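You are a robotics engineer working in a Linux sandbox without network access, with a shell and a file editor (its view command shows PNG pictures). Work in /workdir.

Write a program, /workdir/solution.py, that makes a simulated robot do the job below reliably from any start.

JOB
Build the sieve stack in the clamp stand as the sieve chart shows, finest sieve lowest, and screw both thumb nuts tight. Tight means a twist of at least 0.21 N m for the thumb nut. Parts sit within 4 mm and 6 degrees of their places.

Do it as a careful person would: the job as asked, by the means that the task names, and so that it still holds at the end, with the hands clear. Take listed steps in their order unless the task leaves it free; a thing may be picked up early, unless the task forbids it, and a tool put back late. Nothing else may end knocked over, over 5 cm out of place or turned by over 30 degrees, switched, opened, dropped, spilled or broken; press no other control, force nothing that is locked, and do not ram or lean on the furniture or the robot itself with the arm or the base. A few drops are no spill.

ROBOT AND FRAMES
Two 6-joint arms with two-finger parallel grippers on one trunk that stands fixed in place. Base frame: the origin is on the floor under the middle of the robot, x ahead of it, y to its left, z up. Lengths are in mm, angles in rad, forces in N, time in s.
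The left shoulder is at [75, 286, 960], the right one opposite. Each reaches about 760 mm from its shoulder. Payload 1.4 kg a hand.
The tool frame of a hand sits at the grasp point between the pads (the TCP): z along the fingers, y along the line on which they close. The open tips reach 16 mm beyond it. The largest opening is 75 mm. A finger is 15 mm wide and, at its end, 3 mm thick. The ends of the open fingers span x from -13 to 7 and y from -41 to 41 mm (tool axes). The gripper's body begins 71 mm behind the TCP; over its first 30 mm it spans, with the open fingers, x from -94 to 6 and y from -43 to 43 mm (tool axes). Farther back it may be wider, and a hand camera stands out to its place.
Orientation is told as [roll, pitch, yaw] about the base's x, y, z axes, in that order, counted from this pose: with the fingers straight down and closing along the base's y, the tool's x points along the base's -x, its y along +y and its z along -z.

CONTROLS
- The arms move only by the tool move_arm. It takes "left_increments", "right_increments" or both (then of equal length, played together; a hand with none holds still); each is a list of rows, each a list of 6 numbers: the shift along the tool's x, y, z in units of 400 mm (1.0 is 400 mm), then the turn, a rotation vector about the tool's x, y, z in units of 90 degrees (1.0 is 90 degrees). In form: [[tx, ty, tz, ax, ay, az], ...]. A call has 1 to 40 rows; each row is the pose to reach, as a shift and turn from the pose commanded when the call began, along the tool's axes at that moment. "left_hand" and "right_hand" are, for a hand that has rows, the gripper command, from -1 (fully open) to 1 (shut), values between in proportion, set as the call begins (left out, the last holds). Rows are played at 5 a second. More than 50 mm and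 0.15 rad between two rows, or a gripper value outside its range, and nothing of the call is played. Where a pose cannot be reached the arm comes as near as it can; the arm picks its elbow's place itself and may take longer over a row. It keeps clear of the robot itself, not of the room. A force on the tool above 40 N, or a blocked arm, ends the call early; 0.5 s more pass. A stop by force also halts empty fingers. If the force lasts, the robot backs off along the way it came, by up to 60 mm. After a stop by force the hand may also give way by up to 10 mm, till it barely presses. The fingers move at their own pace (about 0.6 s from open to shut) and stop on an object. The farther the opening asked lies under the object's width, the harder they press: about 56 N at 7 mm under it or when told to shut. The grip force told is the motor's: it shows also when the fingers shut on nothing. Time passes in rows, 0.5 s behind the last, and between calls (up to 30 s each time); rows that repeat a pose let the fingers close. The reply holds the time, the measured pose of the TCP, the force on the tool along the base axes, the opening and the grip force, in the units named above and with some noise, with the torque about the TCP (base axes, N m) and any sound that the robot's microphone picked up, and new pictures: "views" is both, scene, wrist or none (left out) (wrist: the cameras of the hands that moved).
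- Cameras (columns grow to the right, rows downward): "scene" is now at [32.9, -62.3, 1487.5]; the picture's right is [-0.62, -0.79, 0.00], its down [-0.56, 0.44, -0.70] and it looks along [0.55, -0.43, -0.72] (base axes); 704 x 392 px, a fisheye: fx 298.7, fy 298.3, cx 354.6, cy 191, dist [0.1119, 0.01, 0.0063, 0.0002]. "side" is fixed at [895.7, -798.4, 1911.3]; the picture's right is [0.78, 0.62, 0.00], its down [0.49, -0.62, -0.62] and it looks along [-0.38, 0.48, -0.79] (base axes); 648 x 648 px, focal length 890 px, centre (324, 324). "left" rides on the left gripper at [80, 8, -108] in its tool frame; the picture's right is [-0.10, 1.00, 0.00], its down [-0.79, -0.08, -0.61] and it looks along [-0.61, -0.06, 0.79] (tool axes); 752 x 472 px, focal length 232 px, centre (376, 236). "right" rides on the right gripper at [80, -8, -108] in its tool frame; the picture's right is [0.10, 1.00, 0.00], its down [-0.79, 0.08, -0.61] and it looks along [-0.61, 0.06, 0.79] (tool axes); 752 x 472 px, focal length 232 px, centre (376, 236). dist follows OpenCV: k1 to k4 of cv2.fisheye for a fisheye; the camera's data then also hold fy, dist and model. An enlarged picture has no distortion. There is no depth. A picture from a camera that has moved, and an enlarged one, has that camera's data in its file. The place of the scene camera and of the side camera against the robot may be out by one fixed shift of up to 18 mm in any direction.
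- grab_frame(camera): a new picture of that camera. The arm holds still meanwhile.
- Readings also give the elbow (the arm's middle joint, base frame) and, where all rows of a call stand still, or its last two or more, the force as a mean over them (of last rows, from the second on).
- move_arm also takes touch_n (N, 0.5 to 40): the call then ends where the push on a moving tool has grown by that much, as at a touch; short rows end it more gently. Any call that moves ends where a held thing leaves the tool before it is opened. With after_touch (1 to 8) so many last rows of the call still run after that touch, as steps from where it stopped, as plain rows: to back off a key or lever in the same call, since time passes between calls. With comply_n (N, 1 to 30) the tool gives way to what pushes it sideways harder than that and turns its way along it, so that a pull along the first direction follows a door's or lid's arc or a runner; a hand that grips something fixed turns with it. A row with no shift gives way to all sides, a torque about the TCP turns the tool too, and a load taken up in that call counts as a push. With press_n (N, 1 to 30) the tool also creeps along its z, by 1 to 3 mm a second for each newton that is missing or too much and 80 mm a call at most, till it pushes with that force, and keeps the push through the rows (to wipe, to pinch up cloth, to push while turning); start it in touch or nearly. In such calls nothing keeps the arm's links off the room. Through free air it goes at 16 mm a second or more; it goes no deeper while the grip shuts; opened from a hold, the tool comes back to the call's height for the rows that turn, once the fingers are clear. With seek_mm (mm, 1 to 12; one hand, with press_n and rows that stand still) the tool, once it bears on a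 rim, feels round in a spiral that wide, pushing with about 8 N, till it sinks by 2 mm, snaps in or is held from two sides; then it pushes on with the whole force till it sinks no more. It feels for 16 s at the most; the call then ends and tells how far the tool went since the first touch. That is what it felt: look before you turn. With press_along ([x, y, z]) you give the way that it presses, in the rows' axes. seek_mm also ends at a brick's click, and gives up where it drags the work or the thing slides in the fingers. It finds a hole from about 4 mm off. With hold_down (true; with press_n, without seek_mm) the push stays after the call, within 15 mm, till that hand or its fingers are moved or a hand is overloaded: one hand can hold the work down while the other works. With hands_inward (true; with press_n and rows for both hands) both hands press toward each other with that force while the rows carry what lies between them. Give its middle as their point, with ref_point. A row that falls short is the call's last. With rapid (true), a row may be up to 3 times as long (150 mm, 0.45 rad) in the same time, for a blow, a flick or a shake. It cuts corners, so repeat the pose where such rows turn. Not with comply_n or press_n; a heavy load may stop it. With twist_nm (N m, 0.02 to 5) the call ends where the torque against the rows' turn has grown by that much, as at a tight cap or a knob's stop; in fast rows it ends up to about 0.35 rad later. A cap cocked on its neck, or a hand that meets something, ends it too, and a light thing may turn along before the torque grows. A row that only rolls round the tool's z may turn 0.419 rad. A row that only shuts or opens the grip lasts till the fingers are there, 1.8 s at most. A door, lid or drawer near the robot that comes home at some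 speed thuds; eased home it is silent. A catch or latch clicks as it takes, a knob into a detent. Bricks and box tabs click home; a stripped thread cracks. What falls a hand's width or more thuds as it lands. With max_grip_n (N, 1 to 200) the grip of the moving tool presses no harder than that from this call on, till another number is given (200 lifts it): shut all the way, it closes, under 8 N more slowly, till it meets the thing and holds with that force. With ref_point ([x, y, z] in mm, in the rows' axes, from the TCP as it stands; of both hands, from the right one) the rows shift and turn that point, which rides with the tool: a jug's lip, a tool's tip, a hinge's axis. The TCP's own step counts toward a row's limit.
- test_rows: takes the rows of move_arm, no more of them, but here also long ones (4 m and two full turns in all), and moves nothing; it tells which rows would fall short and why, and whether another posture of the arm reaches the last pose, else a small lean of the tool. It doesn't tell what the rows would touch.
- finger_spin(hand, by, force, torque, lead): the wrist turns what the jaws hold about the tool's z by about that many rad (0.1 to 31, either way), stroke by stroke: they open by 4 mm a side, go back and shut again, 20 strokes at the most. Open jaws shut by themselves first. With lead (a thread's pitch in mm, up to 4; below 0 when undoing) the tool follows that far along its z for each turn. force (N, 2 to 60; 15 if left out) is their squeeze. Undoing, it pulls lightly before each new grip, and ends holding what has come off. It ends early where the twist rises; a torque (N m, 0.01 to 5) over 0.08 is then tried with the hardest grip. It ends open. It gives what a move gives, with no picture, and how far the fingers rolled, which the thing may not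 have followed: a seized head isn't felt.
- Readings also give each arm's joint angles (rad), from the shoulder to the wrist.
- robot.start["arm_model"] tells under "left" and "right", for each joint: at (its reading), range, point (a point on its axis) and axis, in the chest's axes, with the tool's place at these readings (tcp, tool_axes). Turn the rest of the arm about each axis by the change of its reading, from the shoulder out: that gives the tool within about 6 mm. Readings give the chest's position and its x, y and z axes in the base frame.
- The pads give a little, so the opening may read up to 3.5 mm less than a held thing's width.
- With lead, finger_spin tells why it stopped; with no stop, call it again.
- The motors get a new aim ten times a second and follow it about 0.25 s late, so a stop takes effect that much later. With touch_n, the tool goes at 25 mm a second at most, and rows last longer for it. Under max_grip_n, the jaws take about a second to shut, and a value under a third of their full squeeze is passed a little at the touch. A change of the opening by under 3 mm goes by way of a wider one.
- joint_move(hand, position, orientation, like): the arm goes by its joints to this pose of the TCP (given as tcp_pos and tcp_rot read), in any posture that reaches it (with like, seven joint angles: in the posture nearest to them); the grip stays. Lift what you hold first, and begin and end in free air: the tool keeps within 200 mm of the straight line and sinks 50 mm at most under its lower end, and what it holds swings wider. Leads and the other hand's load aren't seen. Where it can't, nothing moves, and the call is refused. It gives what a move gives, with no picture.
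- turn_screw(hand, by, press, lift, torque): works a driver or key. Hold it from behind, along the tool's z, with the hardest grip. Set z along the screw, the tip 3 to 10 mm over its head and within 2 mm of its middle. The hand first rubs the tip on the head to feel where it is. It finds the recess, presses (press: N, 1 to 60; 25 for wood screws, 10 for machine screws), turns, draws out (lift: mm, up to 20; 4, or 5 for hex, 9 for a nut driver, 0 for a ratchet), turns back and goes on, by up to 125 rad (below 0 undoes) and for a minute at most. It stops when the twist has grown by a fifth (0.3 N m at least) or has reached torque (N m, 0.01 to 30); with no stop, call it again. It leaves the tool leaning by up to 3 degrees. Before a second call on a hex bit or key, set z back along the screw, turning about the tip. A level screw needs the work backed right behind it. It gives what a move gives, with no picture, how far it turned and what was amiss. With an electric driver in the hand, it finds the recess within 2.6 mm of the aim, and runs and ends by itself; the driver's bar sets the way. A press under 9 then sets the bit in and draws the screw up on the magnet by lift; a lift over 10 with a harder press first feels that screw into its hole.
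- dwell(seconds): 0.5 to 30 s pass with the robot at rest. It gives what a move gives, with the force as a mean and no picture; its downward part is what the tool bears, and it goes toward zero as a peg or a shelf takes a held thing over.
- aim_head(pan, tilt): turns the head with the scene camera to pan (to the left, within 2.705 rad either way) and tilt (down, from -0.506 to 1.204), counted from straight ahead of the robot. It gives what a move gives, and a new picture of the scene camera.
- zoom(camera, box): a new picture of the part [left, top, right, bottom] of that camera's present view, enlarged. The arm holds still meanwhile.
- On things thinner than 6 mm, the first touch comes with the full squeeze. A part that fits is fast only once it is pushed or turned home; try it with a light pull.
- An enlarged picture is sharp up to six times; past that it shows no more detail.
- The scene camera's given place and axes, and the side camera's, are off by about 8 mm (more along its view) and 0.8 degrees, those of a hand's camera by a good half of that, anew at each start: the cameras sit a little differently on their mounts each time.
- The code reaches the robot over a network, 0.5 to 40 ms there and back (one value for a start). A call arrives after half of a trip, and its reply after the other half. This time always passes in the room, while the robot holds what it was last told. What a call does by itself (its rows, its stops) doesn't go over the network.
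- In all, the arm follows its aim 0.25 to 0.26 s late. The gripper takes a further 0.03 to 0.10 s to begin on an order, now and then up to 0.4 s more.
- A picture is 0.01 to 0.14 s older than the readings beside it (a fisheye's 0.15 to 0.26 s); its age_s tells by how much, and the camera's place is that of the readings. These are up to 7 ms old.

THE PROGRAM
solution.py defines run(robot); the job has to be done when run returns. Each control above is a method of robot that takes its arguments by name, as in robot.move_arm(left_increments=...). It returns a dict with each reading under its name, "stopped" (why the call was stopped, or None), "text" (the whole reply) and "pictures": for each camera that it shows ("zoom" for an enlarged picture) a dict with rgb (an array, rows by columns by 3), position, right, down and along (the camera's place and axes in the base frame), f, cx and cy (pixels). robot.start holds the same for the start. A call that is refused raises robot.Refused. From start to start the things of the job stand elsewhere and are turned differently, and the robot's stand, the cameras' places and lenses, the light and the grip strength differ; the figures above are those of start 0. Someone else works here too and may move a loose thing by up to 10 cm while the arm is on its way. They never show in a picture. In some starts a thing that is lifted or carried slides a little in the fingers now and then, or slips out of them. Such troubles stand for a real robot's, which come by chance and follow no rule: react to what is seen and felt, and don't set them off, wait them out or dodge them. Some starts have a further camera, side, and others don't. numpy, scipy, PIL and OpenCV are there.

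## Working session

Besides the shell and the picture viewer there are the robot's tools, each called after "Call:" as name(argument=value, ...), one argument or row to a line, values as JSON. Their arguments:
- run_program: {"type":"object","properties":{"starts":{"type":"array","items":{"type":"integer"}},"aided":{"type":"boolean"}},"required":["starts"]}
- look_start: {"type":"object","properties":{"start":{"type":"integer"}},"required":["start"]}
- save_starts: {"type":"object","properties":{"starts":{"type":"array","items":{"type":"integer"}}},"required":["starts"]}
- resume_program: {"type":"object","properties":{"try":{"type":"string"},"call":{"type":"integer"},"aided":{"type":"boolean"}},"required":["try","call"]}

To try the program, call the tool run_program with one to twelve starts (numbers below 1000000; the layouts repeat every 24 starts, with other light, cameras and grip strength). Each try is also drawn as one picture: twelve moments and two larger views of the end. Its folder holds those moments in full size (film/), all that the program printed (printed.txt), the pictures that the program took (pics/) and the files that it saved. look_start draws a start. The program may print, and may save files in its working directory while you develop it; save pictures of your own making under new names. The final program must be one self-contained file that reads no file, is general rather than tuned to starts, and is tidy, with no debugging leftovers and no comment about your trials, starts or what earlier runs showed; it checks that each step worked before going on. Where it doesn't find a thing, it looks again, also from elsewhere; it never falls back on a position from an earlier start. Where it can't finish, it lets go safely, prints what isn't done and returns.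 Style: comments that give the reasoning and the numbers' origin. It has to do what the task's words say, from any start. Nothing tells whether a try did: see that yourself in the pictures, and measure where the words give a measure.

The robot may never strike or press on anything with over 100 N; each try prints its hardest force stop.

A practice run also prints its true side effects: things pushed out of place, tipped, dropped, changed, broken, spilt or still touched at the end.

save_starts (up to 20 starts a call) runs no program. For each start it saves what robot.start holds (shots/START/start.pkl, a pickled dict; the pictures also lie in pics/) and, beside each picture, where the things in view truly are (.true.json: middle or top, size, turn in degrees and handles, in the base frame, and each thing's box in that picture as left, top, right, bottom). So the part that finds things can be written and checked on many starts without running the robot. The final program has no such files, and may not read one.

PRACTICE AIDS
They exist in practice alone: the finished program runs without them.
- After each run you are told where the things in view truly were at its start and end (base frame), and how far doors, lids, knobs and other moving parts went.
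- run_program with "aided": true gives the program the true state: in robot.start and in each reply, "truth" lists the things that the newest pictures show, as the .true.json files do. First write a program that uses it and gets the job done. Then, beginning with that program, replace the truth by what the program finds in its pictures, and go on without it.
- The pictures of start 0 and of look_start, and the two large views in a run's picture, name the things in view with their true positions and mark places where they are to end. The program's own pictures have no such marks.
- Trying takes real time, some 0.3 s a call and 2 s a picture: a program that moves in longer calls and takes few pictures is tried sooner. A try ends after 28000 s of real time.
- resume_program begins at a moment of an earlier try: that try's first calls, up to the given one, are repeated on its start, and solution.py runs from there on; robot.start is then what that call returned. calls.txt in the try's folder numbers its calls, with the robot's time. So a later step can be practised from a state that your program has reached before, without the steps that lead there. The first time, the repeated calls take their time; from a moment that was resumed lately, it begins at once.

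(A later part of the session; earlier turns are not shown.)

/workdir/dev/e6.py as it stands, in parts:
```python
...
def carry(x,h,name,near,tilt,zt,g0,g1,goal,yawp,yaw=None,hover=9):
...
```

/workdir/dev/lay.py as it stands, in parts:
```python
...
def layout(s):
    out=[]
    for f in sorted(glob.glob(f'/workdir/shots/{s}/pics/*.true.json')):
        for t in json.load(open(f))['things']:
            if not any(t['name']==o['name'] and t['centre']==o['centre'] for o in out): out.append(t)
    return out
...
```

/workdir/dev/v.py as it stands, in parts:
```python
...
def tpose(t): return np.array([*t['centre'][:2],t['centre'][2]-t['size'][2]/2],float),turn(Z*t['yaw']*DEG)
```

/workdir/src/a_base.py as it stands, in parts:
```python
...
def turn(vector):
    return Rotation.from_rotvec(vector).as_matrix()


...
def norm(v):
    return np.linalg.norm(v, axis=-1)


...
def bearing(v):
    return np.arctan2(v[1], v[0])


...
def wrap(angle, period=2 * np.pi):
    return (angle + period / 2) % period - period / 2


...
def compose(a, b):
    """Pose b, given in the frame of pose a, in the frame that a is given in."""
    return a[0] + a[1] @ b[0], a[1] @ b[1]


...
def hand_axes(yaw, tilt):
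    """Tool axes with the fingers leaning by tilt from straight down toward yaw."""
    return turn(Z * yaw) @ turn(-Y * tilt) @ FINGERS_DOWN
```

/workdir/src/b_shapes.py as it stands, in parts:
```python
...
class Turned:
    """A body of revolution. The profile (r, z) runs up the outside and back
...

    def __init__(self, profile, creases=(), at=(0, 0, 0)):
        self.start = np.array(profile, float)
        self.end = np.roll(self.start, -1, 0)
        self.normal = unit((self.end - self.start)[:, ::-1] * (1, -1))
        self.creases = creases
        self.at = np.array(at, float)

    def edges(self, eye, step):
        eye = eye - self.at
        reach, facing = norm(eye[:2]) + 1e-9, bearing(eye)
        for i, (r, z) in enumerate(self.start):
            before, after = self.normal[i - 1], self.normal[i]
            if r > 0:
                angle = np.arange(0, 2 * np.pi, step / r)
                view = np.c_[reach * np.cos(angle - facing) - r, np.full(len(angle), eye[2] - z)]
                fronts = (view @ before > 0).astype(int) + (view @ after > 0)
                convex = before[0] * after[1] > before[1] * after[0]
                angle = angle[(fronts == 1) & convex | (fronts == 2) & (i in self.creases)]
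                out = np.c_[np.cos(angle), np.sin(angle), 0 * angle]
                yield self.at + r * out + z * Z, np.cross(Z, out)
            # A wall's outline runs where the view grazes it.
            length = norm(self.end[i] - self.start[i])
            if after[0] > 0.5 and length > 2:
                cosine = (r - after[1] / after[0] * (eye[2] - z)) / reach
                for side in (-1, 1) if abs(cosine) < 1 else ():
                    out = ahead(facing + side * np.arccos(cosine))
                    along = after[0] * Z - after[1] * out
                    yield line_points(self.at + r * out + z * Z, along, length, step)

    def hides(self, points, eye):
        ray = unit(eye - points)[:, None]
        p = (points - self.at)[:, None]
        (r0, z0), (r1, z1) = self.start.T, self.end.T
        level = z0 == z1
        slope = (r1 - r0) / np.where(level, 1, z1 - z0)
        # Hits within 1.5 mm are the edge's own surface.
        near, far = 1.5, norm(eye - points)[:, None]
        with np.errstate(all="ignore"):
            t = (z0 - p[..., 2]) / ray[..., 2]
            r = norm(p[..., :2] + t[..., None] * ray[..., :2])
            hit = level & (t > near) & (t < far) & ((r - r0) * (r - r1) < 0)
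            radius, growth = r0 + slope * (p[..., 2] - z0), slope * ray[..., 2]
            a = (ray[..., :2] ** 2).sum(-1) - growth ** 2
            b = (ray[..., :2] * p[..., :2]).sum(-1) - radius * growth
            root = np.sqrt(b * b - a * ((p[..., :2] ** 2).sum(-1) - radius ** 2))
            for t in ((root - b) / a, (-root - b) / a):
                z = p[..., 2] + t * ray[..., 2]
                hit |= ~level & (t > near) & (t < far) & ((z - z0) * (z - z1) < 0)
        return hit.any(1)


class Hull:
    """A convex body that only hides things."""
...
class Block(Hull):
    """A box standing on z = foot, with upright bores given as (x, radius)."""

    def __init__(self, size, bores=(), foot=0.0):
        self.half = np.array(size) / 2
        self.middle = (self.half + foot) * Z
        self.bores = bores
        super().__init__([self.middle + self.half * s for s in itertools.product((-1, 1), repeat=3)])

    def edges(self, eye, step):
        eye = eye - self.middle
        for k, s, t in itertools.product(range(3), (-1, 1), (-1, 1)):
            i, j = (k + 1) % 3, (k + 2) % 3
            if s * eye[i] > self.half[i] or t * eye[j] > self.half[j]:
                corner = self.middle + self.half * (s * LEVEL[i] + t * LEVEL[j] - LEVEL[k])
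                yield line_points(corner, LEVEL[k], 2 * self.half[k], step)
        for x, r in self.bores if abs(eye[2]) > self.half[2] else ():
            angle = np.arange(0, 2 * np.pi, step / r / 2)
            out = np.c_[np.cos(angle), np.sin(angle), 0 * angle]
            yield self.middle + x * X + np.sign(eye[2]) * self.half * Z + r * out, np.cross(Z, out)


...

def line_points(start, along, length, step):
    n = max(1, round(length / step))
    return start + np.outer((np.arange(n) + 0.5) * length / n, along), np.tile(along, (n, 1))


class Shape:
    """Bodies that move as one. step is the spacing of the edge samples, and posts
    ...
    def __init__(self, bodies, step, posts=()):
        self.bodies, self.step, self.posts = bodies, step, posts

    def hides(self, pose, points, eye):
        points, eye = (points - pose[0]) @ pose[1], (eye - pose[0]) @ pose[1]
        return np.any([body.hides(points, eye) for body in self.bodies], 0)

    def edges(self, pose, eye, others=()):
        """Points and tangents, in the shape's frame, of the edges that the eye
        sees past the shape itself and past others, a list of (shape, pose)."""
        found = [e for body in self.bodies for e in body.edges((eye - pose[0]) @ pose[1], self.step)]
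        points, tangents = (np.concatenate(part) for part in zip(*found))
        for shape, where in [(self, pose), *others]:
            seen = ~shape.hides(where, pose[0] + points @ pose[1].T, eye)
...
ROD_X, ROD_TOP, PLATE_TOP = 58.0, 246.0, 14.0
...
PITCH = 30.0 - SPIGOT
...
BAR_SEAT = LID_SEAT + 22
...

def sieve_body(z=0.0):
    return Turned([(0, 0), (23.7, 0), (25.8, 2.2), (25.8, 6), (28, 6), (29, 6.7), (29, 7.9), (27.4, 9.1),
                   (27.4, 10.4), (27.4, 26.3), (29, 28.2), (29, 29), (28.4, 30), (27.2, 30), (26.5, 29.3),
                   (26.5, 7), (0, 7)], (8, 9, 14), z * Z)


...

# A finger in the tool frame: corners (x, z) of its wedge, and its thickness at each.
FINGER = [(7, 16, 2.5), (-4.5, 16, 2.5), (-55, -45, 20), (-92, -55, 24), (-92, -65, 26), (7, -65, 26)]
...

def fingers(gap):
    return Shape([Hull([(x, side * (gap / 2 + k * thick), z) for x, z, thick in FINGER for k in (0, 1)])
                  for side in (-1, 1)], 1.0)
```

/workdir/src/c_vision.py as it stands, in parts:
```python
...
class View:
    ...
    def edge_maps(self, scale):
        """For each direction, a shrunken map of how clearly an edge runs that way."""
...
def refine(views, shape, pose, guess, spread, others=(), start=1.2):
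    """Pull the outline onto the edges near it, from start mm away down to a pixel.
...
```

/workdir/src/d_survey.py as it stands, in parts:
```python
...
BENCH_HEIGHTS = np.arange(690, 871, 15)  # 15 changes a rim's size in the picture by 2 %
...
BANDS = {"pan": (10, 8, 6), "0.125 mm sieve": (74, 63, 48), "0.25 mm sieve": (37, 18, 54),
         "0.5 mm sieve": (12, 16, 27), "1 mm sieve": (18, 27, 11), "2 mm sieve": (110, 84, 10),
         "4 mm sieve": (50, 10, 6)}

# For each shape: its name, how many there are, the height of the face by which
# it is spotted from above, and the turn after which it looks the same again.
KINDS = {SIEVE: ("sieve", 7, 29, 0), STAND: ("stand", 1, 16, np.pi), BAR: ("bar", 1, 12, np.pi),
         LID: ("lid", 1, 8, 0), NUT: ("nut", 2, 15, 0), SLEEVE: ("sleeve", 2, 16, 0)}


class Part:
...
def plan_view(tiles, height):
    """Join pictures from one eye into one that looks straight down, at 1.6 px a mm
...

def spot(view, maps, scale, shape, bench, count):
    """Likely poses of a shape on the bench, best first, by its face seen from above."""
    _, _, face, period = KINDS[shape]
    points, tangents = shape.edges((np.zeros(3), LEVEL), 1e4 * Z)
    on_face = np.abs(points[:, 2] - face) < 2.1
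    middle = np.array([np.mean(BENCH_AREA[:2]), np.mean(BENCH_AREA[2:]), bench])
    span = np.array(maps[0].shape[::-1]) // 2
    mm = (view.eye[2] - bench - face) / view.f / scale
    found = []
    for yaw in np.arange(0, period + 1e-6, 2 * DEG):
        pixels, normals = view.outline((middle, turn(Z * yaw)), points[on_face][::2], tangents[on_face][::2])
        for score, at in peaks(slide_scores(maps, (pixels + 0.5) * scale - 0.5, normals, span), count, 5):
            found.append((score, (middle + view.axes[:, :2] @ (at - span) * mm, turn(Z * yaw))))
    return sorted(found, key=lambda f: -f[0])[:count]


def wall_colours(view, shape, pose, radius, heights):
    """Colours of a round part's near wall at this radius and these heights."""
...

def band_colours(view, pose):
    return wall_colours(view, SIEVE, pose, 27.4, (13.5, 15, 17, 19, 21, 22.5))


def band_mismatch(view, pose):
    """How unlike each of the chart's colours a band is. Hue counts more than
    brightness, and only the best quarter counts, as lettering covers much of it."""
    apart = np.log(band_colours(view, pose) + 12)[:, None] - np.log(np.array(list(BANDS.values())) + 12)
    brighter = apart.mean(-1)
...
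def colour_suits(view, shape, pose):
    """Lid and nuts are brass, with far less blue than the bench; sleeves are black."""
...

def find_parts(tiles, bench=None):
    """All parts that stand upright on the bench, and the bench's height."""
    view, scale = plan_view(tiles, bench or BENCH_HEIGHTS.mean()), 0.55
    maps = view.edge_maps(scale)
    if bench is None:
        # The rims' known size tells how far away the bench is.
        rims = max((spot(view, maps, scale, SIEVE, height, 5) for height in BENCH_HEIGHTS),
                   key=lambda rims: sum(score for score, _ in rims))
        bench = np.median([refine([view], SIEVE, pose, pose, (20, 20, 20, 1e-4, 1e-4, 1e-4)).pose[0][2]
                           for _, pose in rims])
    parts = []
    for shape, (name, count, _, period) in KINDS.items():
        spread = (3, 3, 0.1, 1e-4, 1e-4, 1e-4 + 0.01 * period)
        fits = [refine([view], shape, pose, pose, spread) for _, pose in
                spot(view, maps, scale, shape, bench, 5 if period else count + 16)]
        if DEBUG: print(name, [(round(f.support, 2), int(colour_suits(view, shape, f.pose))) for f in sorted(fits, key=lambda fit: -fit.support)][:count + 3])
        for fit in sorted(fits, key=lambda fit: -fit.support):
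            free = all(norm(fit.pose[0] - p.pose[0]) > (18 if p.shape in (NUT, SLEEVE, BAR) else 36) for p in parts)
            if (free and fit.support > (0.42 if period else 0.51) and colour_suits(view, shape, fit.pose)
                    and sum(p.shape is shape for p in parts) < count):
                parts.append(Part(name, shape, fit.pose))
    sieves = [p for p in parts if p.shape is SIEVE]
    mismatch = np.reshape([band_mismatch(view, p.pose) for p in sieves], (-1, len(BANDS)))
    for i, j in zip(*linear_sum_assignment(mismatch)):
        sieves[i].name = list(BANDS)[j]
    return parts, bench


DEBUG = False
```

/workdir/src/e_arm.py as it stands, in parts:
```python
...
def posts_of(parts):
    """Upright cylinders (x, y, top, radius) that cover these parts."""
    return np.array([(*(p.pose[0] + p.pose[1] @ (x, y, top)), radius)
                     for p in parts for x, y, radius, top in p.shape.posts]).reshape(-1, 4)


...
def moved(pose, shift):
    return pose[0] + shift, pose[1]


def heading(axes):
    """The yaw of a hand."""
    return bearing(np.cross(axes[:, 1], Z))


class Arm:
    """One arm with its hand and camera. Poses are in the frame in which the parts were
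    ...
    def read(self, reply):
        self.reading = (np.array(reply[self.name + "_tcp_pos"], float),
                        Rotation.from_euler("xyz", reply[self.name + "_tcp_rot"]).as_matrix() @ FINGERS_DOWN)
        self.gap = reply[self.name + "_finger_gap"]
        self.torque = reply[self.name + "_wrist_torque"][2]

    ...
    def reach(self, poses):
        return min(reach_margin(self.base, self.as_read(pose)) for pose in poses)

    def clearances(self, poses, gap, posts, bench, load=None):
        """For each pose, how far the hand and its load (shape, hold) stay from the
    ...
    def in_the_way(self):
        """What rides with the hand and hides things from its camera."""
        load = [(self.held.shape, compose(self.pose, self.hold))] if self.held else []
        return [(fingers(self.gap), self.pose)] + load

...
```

View /workdir/start0/pics/000_side.png

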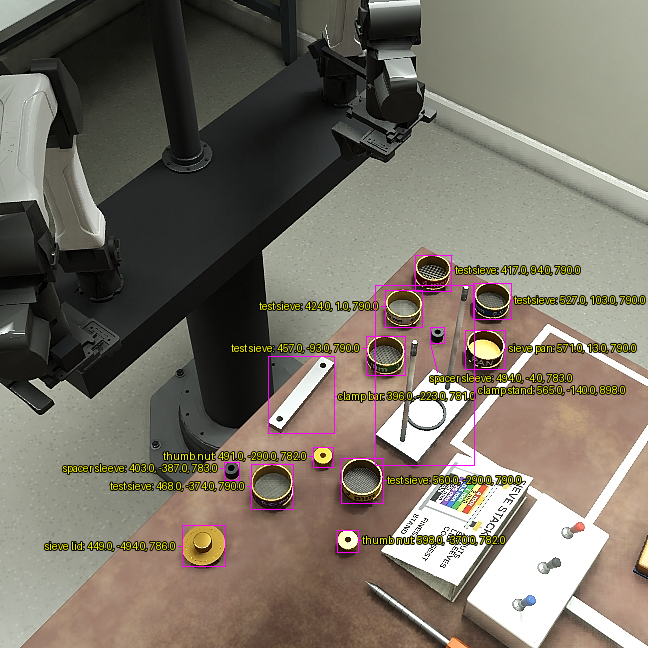

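```bash
cd /workdir && python3 - <<'EOF'
import re
p='src/b_shapes.py'; s=open(p).read()
s=s.replace("def __init__(self, profile, creases=(), at=(0, 0, 0)):","def __init__(self, profile, creases):")
s=s.replace("        self.at = np.array(at, float)\n","")
s=s.replace("        eye = eye - self.at\n        reach, facing","        reach, facing")
s=s.replace("yield self.at + r * out + z * Z,","yield r * out + z * Z,").replace("line_points(self.at + r * out","line_points(r * out")
s=s.replace("p = (points - self.at)[:, None]","p = points[:, None]")
s=s.replace('''"""A box standing on z = foot, with upright bores given as (x, radius)."""

    def __init__(self, size, bores=(), foot=0.0):
        self.half = np.array(size) / 2
        self.middle = (self.half + foot) * Z''','''"""A box with upright bores, given as (x, radius)."""

    def __init__(self, size, bores=()):
        self.half = np.array(size) / 2
        self.middle = self.half * Z''')
s=s.replace('''def line_points(''','''class Shifted:
    """A body set at another place."""

    def __init__(self, body, at):
        self.body, self.at = body, at

    def edges(self, eye, step):
        return [(points + self.at, tangents) for points, tangents in self.body.edges(eye - self.at, step)]

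    def hides(self, points, eye):
        return self.body.hides(points - self.at, eye - self.at)


def line_points(''',1) if 'class Shifted' not in s else s
s=s.replace('''        self.bodies, self.step, self.posts = bodies, step, posts
''','''        self.bodies, self.step, self.posts = bodies, step, posts

    def joined(self, other, at):
        """This shape with another one set on it."""
        return Shape(self.bodies + [Shifted(body, at) for body in other.bodies], self.step,
                     self.posts + [(x + at[0], y + at[1], r, top + at[2]) for x, y, r, top in other.posts])

    def corners(self, pose):
        """The corners of boxes around the posts."""
        return pose[0] + np.array([(x + i * r, y + j * r, z) for x, y, r, top in self.posts
                                   for i in (-1, 1) for j in (-1, 1) for z in (0, top)]) @ pose[1].T
''')
a=s.index("def sieve_body"); b=s.index("# A finger in the tool frame")
s=s[:a-1]+'''ROD = Turned([(0, PLATE_TOP), (4, PLATE_TOP), (4, 218), (3.7, 218), (3.7, 245), (2.7, ROD_TOP), (0, ROD_TOP)], (2,))
RING = Turned([(26.8, PLATE_TOP), (30.5, PLATE_TOP), (30.5, 19), (26.8, 19)], range(4))
STAND = Shape([Shifted(Block((149.5, 75, 12)), 2 * Z), RING, Shifted(ROD, -ROD_X * X), Shifted(ROD, ROD_X * X)], 2.5,
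              [(x, y, 29, 19) for x in (-52, 0, 52) for y in (-15, 15)]
              + [(x, 0, 4, ROD_TOP) for x in (-ROD_X, ROD_X)])
SIEVE = Shape([Turned([(0, 0), (23.7, 0), (25.8, 2.2), (25.8, 6), (28, 6), (29, 6.7), (29, 7.9), (27.4, 9.1),
                       (27.4, 10.4), (27.4, 26.3), (29, 28.2), (29, 29), (28.4, 30), (27.2, 30), (26.5, 29.3),
                       (26.5, 7), (0, 7)], (8, 9, 14))], 1.5, [(0, 0, 29, 30)])
LID = Shape([Turned([(0, 0), (24, 0), (25.8, 2.2), (25.8, 6), (29, 6), (29, 8), (12, 8), (12, 21.2), (11.2, 22),
                     (0, 22)], (5, 6, 7))], 1.2, [(0, 0, 29, 8), (0, 0, 12, 22)])
BAR = Shape([Block((144, 24, 12), [(-ROD_X, 5.15), (ROD_X, 5.15)])], 2.0, [(x, 0, 14, 12) for x in range(-60, 61, 15)])
SLEEVE = Shape([Turned([(5, 0), (9.5, 0), (10, 0.5), (10, 15.5), (9.5, 16), (5, 16)], (3, 5))],
               0.6, [(0, 0, 10, 16)])
NUT = Shape([Turned([(4.2, 0), (7.5, 0), (8, 0.5), (8, 5), (13, 5), (14, 6), (14, 14), (13, 15), (4.2, 15)],
                    (6, 8))], 0.7, [(0, 0, 14, 15)])

'''+s[b:]
s=s.replace('''def fingers(gap):
    return Shape([Hull([(x, side * (gap / 2 + k * thick), z) for x, z, thick in FINGER for k in (0, 1)])
                  for side in (-1, 1)], 1.0)''','''def gripper(gap):
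    """The fingers at this opening, and the body behind them."""
    return Shape([Hull([(x, side * (gap / 2 + k * thick), z) for x, z, thick in FINGER for k in (0, 1)])
                  for side in (-1, 1)] + [Hull(list(itertools.product((-94, 6), (-43, 43), (-101, -71))))], 1.0)''')
open(p,'w').write(s)

p='src/e_arm.py'; s=open(p).read()
s=re.sub(r" *if DEBUG.*\n","",s).replace("fingers(self.gap)","gripper(self.gap)")
open(p,'w').write(s)

p='src/d_survey.py'; s=open(p).read()
s=re.sub(r" *if DEBUG.*\n","",s)
a=s.index("def find_parts")
s=s[:a]+'''def bench_height(tiles):
    """The rims' known size tells how far away the bench is."""
    view = plan_view(tiles, BENCH_HEIGHTS.mean())
    maps = view.edge_maps(PLAN_SCALE)
    rims = max((spot(view, maps, SIEVE, height, 5) for height in BENCH_HEIGHTS),
               key=lambda rims: sum(score for score, _ in rims))
    return np.median([refine([view], SIEVE, pose, pose, (20, 20, 20, 1e-4, 1e-4, 1e-4)).pose[0][2]
                      for _, pose in rims])


def find_parts(tiles, bench, names, known):
    """Those of the named parts that stand upright on the bench, apart from the known ones."""
    view = plan_view(tiles, bench)
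    maps = view.edge_maps(PLAN_SCALE)
    parts = []
    for shape, (_, period) in FACES.items():
        wanted = [name for name in names if SHAPES[name] is shape]
        spread = (3, 3, 0.1, 1e-4, 1e-4, 1e-4 + 0.01 * period)
        likely = spot(view, maps, shape, bench, 5 if period else len(wanted) + 16) if wanted else []
        found = []
        for fit in sorted((refine([view], shape, pose, pose, spread) for _, pose in likely), key=lambda f: -f.support):
            middle = fit.pose[0][None] + 8 * Z
            taken = any(norm(fit.pose[0] - p.pose[0]) < 18 or p.shape.hides(p.pose, middle, view.eye)[0]
                        for p in known + parts + found)
            # The bench's grain lends a small outline more false support than a large one.
            if (len(found) < len(wanted) and not taken and fit.support > (0.42 if period else 0.51)
                    and colour_suits(view, shape, fit.pose)):
                found.append(Part(wanted[0], shape, fit.pose))
        if shape is SIEVE and found:
            for i, j in zip(*linear_sum_assignment([band_mismatch(view, p.pose, wanted) for p in found])):
                found[i].name = wanted[j]
        parts += found
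    return parts


'''
s=s.replace('''# For each shape: its name, how many there are, the height of the face by which
# it is spotted from above, and the turn after which it looks the same again.
KINDS = {SIEVE: ("sieve", 7, 29, 0), STAND: ("stand", 1, 16, np.pi), BAR: ("bar", 1, 12, np.pi),
         LID: ("lid", 1, 8, 0), NUT: ("nut", 2, 15, 0), SLEEVE: ("sleeve", 2, 16, 0)}
''','''SHAPES = dict.fromkeys(BANDS, SIEVE) | {"stand": STAND, "lid": LID, "bar": BAR, "sleeve": SLEEVE, "nut": NUT}

# For each shape: the height of the face by which it is spotted from above, and
# the turn after which it looks the same again.
FACES = {SIEVE: (29, 0), STAND: (16, np.pi), BAR: (12, np.pi), LID: (8, 0), NUT: (15, 0), SLEEVE: (16, 0)}
PLAN_SCALE = 0.55  # the search runs at about 1 px a mm, the head camera's sharpness
''')
s=s.replace("def spot(view, maps, scale, shape, bench, count):","def spot(view, maps, shape, bench, count):").replace("    _, _, face, period = KINDS[shape]\n","    (face, period), scale = FACES[shape], PLAN_SCALE\n")
s=s.replace('''def band_colours(view, pose):
    return wall_colours(view, SIEVE, pose, 27.4, (13.5, 15, 17, 19, 21, 22.5))


def band_mismatch(view, pose):
    """How unlike each of the chart's colours a band is. Hue counts more than
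    brightness, and only the best quarter counts, as lettering covers much of it."""
    apart = np.log(band_colours(view, pose) + 12)[:, None] - np.log(np.array(list(BANDS.values())) + 12)''','''def band_mismatch(view, pose, names):
    """How unlike the named sieves' colours a band is. Hue counts more than
    brightness, and only the best quarter counts, as lettering covers much of it."""
    band = wall_colours(view, SIEVE, pose, 27.4, (13.5, 15, 17, 19, 21, 22.5))
    apart = np.log(band + 12)[:, None] - np.log(np.array([BANDS[name] for name in names]) + 12)''')
open(p,'w').write(s)
EOF
cat > src/f_plan.py <<'EOF'
# ---------------------------------------------------------------------------
# Planning: which arm takes a part, and how the hand is turned at both ends.
# ---------------------------------------------------------------------------

# For each shape: the opening that leaves it free, the one that holds it, the
# range that the opening reads when it is held, and the fingertips' height on it.
# A sieve is held from inside by spreading the fingers: around it they would not
# pass between the rods.
GRIPS = {SIEVE: (15, 42, (26, 40), 8.5), LID: (48, 0, (19, 26), 10.5), BAR: (48, 0, (20, 27), 2.5),
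         SLEEVE: (44, 0, (15, 22), 3.5), NUT: (50, 0, (23, 30), 3.5)}

# The top of the stand is in reach of a tilted hand only, but beyond 52 degrees
# the camera under the hand would meet the bench.
BENCH_TILTS = np.arange(32, 53, 2) * DEG
BEST_TILT = 38 * DEG
HOVER = 45.0  # this far over a part the fingertips clear it, wherever it truly is


def grip_on(shape, tilt):
    """The hand's pose in the frame of a part that it holds, heading along the part's x.
    The fingertips' lowest corners lie on the part's axis, so the pads bear along its height."""
    axes = hand_axes(0, tilt)
    corner = axes @ (7, 0, 16)
    position = GRIPS[shape][3] * Z - corner
    if shape is SIEVE:
        position[0] = -1.0  # the fingers' edges then meet the rim evenly, ahead and behind
    elif tilt > BENCH_TILTS[-1]:
        position[0] = -22.0  # keeps the bar's near end out of the gripper's body
    return position, axes


def standing(position, yaw):
    return position, turn(Z * yaw)


class Carry:
    """A way to move a part: ease is the room, in mm, that its tightest spot leaves."""

    def __init__(self, ease, arm, tilt, pick_yaw, place_yaw):
        self.ease, self.arm, self.tilt, self.pick_yaw, self.place_yaw = ease, arm, tilt, pick_yaw, place_yaw


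class End:
    """One end of a carry: the part's position, the hand's possible headings (any, if
    None), the heights over it that the hand must reach, and the posts around it."""

    def __init__(self, position, yaws, heights, posts):
        self.position, self.yaws, self.heights, self.posts = position, yaws, heights, posts

    def best_yaw(self, arm, shape, tilt, bench):
        """(ease, yaw) of the best heading. More than 14 mm of room gains nothing,
        and then the heading straight out from the shoulder wins."""
        straight = bearing(self.position - arm.base)
        options = []
        for yaw in straight + np.arange(-70, 71, 7) * DEG if self.yaws is None else self.yaws:
            hand = compose(standing(self.position, yaw), grip_on(shape, tilt))
            poses = [moved(hand, height * Z) for height in self.heights]
            ease = min(arm.reach(poses) - 4, 14)
            if ease > 0:
                ease = min(ease, arm.clearances(poses[:1], max(GRIPS[shape][:2]) - 6, self.posts, bench)[0])
            options.append((ease - 2 * abs(wrap(yaw - straight)), yaw))
        return max(options)


def plan_carry(arms, shape, pick, place, bench, tilts=BENCH_TILTS, best_tilt=BEST_TILT):
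    """The easiest way from one end to the other. The part stays level, so the tilt is the same at both."""
    carries = []
    for arm, tilt in itertools.product(arms, tilts):
        eases, yaws = zip(*(end.best_yaw(arm, shape, tilt, bench) for end in (pick, place)))
        ease = min(eases) + 0.1 * (max(eases) - abs(tilt - best_tilt) / DEG)
        carries.append(Carry(ease, arm, tilt, *yaws))
    return max(carries, key=lambda carry: carry.ease)


EOF
cat > dev/tplan.py <<'EOF'
exec(open('/workdir/dev/v.py').read())
sys.path.insert(0,'/workdir/dev'); from lay import layout
class R: start=pickle.load(open('shots/0/start.pkl','rb'))
arms=[Arm(R,'left'),Arm(R,'right')]
names=list(BANDS)+['lid','bar','sleeve','sleeve','nut','nut']
def d(c): return f"{c.arm.name[0]}{c.tilt/DEG:.0f}/{c.pick_yaw/DEG:.0f}/{c.place_yaw/DEG:.0f}:{c.ease:.0f}"
for s in range(24):
    L=layout(s); st=[t for t in L if t['name']=='clamp stand']
    S=np.array([*st[0]['centre'][:2],775.]) if st else np.array({7:(565,60,775.),11:(515,-40,775.),16:(515,-90,775.)}[s])
    stand=Part('stand',STAND,standing(S,np.pi/2))
    T=[t for n in('pan','test sieve','sieve lid','clamp bar','sleeve','nut') for t in L if n in t['name']]
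    parts=[Part(n,SHAPES[n],tpose(t)) for n,t in zip(names,T)]
    seats=[(PLATE_TOP+k*PITCH)*Z for k in range(8)]+[BAR_SEAT*Z]+[x*X+ROD_TOP*Z for x in(-58,58,-58,58)]
    out=[];t0=time.time()
    for p,seat in zip(list(parts),seats):
        parts.remove(p); P=compose(stand.pose,(seat,LEVEL))[0]; posts=posts_of(parts+[stand])
        if p.shape is BAR:
            b=bearing(p.pose[1][:,0]); o=[]
            for y in np.arange(-60,61,10)*DEG:
                c1=plan_carry(arms,BAR,End(p.pose[0],[b,b+np.pi],(0,50),posts),End(P,[y],(15,0),posts),775)
                c2=plan_carry(arms,BAR,End(P,[y],(15,0,60),posts),End(P,[np.pi/2,-np.pi/2],(55,0),posts),775,np.arange(70,89,2)*DEG,80*DEG)
                o.append((min(c1.ease,c2.ease),d(c1)+'>'+d(c2)))
            out.append('|'+max(o)[1]+'|')
        else:
            out.append(d(plan_carry(arms,p.shape,End(p.pose[0],None,(0,50),posts),End(P,None,(15,0),posts),775)))
        if p.shape not in(NUT,SLEEVE): stand.shape=stand.shape.joined(p.shape,seat)
    print(s,S[:2],' '.join(out),round(time.time()-t0))
EOF
python3 dev/tplan.py
```

```text
0 [ 565. -140.] r38/31/4:11 r38/40/4:11 r38/-10/4:11 r38/41/4:11 r38/28/4:11 r50/8/4:13 r38/48/11:15 r38/-27/18:15 |r38/95/0:12>l86/0/-90:13| r38/-14/11:15 r44/34/23:15 r38/1/11:15 r44/-7/23:15 5
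1 [515. -90.] r38/39/4:10 r38/48/4:10 r38/-19/4:10 r38/47/4:10 r38/40/4:10 r50/-5/4:12 r38/55/11:15 r38/-0/18:15 |l48/-90/-20:11>l80/-20/-90:14| r48/-12/18:12 r40/33/30:15 r38/-17/18:15 r40/20/30:15 5
2 [565. -90.] r46/18/2:9 r38/37/2:10 r38/-10/2:10 l52/-15/-3:8 r38/29/2:10 r50/30/2:13 r38/46/9:15 r38/-4/16:15 |r38/83/10:13>l80/10/-90:13| r40/44/17:15 r48/18/28:14 r40/4/17:15 r48/-16/28:14 5
3 [465.  60.] l38/-15/-3:10 l38/-17/-3:10 r36/16/-0:10 l38/-3/-3:10 l38/-34/-3:10 r50/57/-0:13 l38/-1/-10:15 l40/-61/-17:15 |r38/93/30:14>r80/30/90:14| r38/43/37:15 l44/-39/-24:15 r38/3/37:15 l38/-58/-24:15 5
4 [515.  10.] l38/-20/-5:10 l38/-24/-5:10 r36/10/-1:10 l38/-8/-5:10 l38/-36/-5:10 r50/22/-1:13 l38/-9/-12:15 r38/-2/20:15 |r38/88/30:14>r80/30/90:13| r38/18/29:15 l38/-59/-27:15 r38/28/29:15 r48/-6/39:12 5
5 [465.  10.] r38/26/2:10 r38/59/2:10 r38/7/2:10 l36/-10/-1:10 r38/50/2:10 l50/-40/-1:13 l38/-15/-8:14 l38/-63/-15:15 |r38/90/30:14>r80/30/90:14| l40/-6/-41:15 l42/-65/-30:15 r38/31/32:15 l38/-56/-30:15 5
6 [565. -90.] r40/26/2:10 r38/41/2:10 r38/-9/2:10 r50/41/2:9 r38/32/2:10 r50/23/2:13 r38/47/9:15 r38/-20/16:15 |r38/99/20:13>l86/20/-90:13| r44/59/17:14 r48/-7/28:14 r40/-1/17:15 r48/18/28:14 5
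7 [565.  60.] l38/-12/-4:10 l38/-17/-4:10 r42/1/7:9 l38/-1/-4:10 r52/33/0:10 r52/2/0:11 l38/-3/-11:15 l38/-52/-18:15 |l42/-86/0:13>r80/0/90:13| l50/-31/-31:12 l52/-50/-20:6 l50/-22/-31:12 l40/-45/-20:15 5
8 [515. -90.] r38/6/4:10 r38/47/4:10 r38/-10/4:10 r38/42/4:10 r38/37/4:10 r50/32/4:12 r38/54/11:15 r38/6/18:15 |r38/93/20:13>l82/20/-90:13| r38/23/18:15 r40/41/30:15 r38/-3/18:15 r40/-17/30:15 5
9 [565. -90.] r38/12/2:10 r38/45/2:10 r38/-12/2:10 l52/-16/-3:8 r38/37/2:10 r50/23/2:13 r38/54/9:15 r38/-18/16:15 |r38/77/10:13>l80/10/-90:13| r40/7/17:15 r48/-8/28:14 r40/-5/17:15 r48/-2/28:14 4
10 [565.  10.] l38/-17/-2:10 r38/51/4:10 r38/3/4:10 l38/-9/-2:10 l38/-34/-2:10 l50/-40/-2:13 l42/-7/-9:14 l46/-53/-16:14 |l44/-93/-20:13>l80/-20/-90:13| r46/49/27:15 r52/11/36:-4 r46/-2/27:15 l44/-46/-25:15 4
11 [515. -40.] r38/44/2:10 r38/51/2:10 r38/-3/2:10 l38/-14/-2:10 r38/38/2:10 r50/50/2:13 r42/51/9:14 r38/6/16:15 |l42/-90/-20:14>l80/-20/-90:13| r38/59/24:15 r44/-7/35:15 r38/15/24:15 r44/5/35:15 5
12 [615.  10.] l40/-16/-7:10 l42/-21/-7:9 r48/9/1:9 l46/-7/0:9 l52/-30/0:10 r52/9/8:11 l50/-10/-14:14 l50/-50/-21:14 |l50/-58/-30:8>r88/-30/90:12| r52/25/24:6 l50/-19/-23:7 r52/7/24:6 r52/-2/34:-39 4
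13 [465. -90.] r36/25/-1:10 r36/45/-1:10 r36/-2/-1:10 r36/46/-1:10 r52/44/-1:10 r50/26/-1:13 r38/57/6:15 r36/-23/20:15 |l40/-94/-30:14>l80/-30/-90:14| r38/31/21:15 r38/-10/33:15 r38/-14/21:15 r38/-19/33:15 5
14 [ 515. -140.] r38/25/5:10 r38/41/5:10 r38/-23/5:10 r38/38/5:10 r38/33/5:10 r50/17/-2:13 r36/45/12:15 r38/-16/19:15 |r38/88/10:13>l82/10/-90:13| r38/-12/13:15 r38/15/26:15 r38/46/13:15 r38/-3/26:15 5
15 [565.  10.] l38/-18/-2:10 r38/51/4:10 r38/10/4:10 l38/-8/-2:10 l38/-33/-2:10 r50/61/4:12 l42/-11/-9:14 r46/-5/18:14 |l44/-95/-20:13>l80/-20/-90:13| r46/24/27:15 l44/-59/-25:15 r46/9/27:15 r52/-6/36:-4 5
16 [515. -90.] r38/38/4:10 r38/45/4:10 r38/-6/4:10 r44/44/4:10 r38/38/4:10 r50/10/4:12 r38/51/11:15 r38/-20/18:15 |r38/96/20:13>l82/20/-90:13| r38/53/18:15 r40/-5/30:15 r38/7/18:15 r40/-2/30:15 5
17 [565.  10.] l38/-16/-2:10 r38/49/4:10 r38/12/4:10 l38/-7/-2:10 l38/-38/-2:10 l50/-47/-2:13 l42/-9/-9:14 l44/-54/-16:14 |r44/87/30:11>r80/30/90:13| r46/46/27:15 r52/5/36:-4 r46/-2/27:15 r52/-2/36:-4 5
18 [565. -90.] r38/35/2:10 r38/43/2:10 r38/-3/2:10 r50/40/2:9 r38/32/2:10 r50/7/2:13 r38/50/9:15 r38/-18/16:15 |r42/356/-10:14>l80/-10/-90:13| r40/-6/17:15 r50/2/28:11 r40/-7/17:15 r48/38/28:14 5
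19 [ 515. -140.] r38/24/5:10 r38/38/5:10 r38/-7/5:10 r38/41/5:10 r38/33/5:10 r50/11/-2:13 r36/52/12:15 r38/-17/19:15 |r38/86/10:13>l82/10/-90:13| r38/15/13:15 r38/-19/26:15 r38/44/13:15 r38/-19/26:15 5
20 [515. -40.] l38/-22/-2:10 r38/46/2:10 r38/6/2:10 l38/-11/-2:10 r38/44/2:10 r50/23/2:13 r38/57/9:15 r38/-9/16:15 |l42/-89/-20:14>l80/-20/-90:13| r38/52/24:15 l40/-48/-32:15 r38/17/24:15 r44/-7/35:15 5
21 [515. -90.] r38/28/4:10 r38/45/4:10 r38/-12/4:10 r38/47/4:10 r38/35/4:10 r50/-16/4:12 r38/55/11:15 r38/6/18:15 |r38/87/20:13>l82/20/-90:13| r38/39/18:15 r40/29/30:15 r38/12/18:15 r42/26/30:15 5
22 [ 565. -140.] r38/34/4:11 r38/36/4:11 r38/-24/4:11 r40/39/4:10 r38/21/4:11 r50/8/4:13 r38/45/11:15 r38/-9/18:15 |r38/97/0:12>l86/0/-90:13| r38/-7/11:15 r44/12/23:15 r38/-14/11:15 r44/-14/23:15 5
23 [515.  10.] l38/-18/-5:10 l38/-24/-5:10 r36/-3/-1:10 l38/-5/-5:10 l38/-35/-5:10 r50/21/-1:13 l38/-11/-12:15 l38/-63/-19:15 |r38/84/30:14>r80/30/90:13| l48/-10/-37:14 l40/-36/-27:15 r38/12/29:15 r48/10/39:12 5
```

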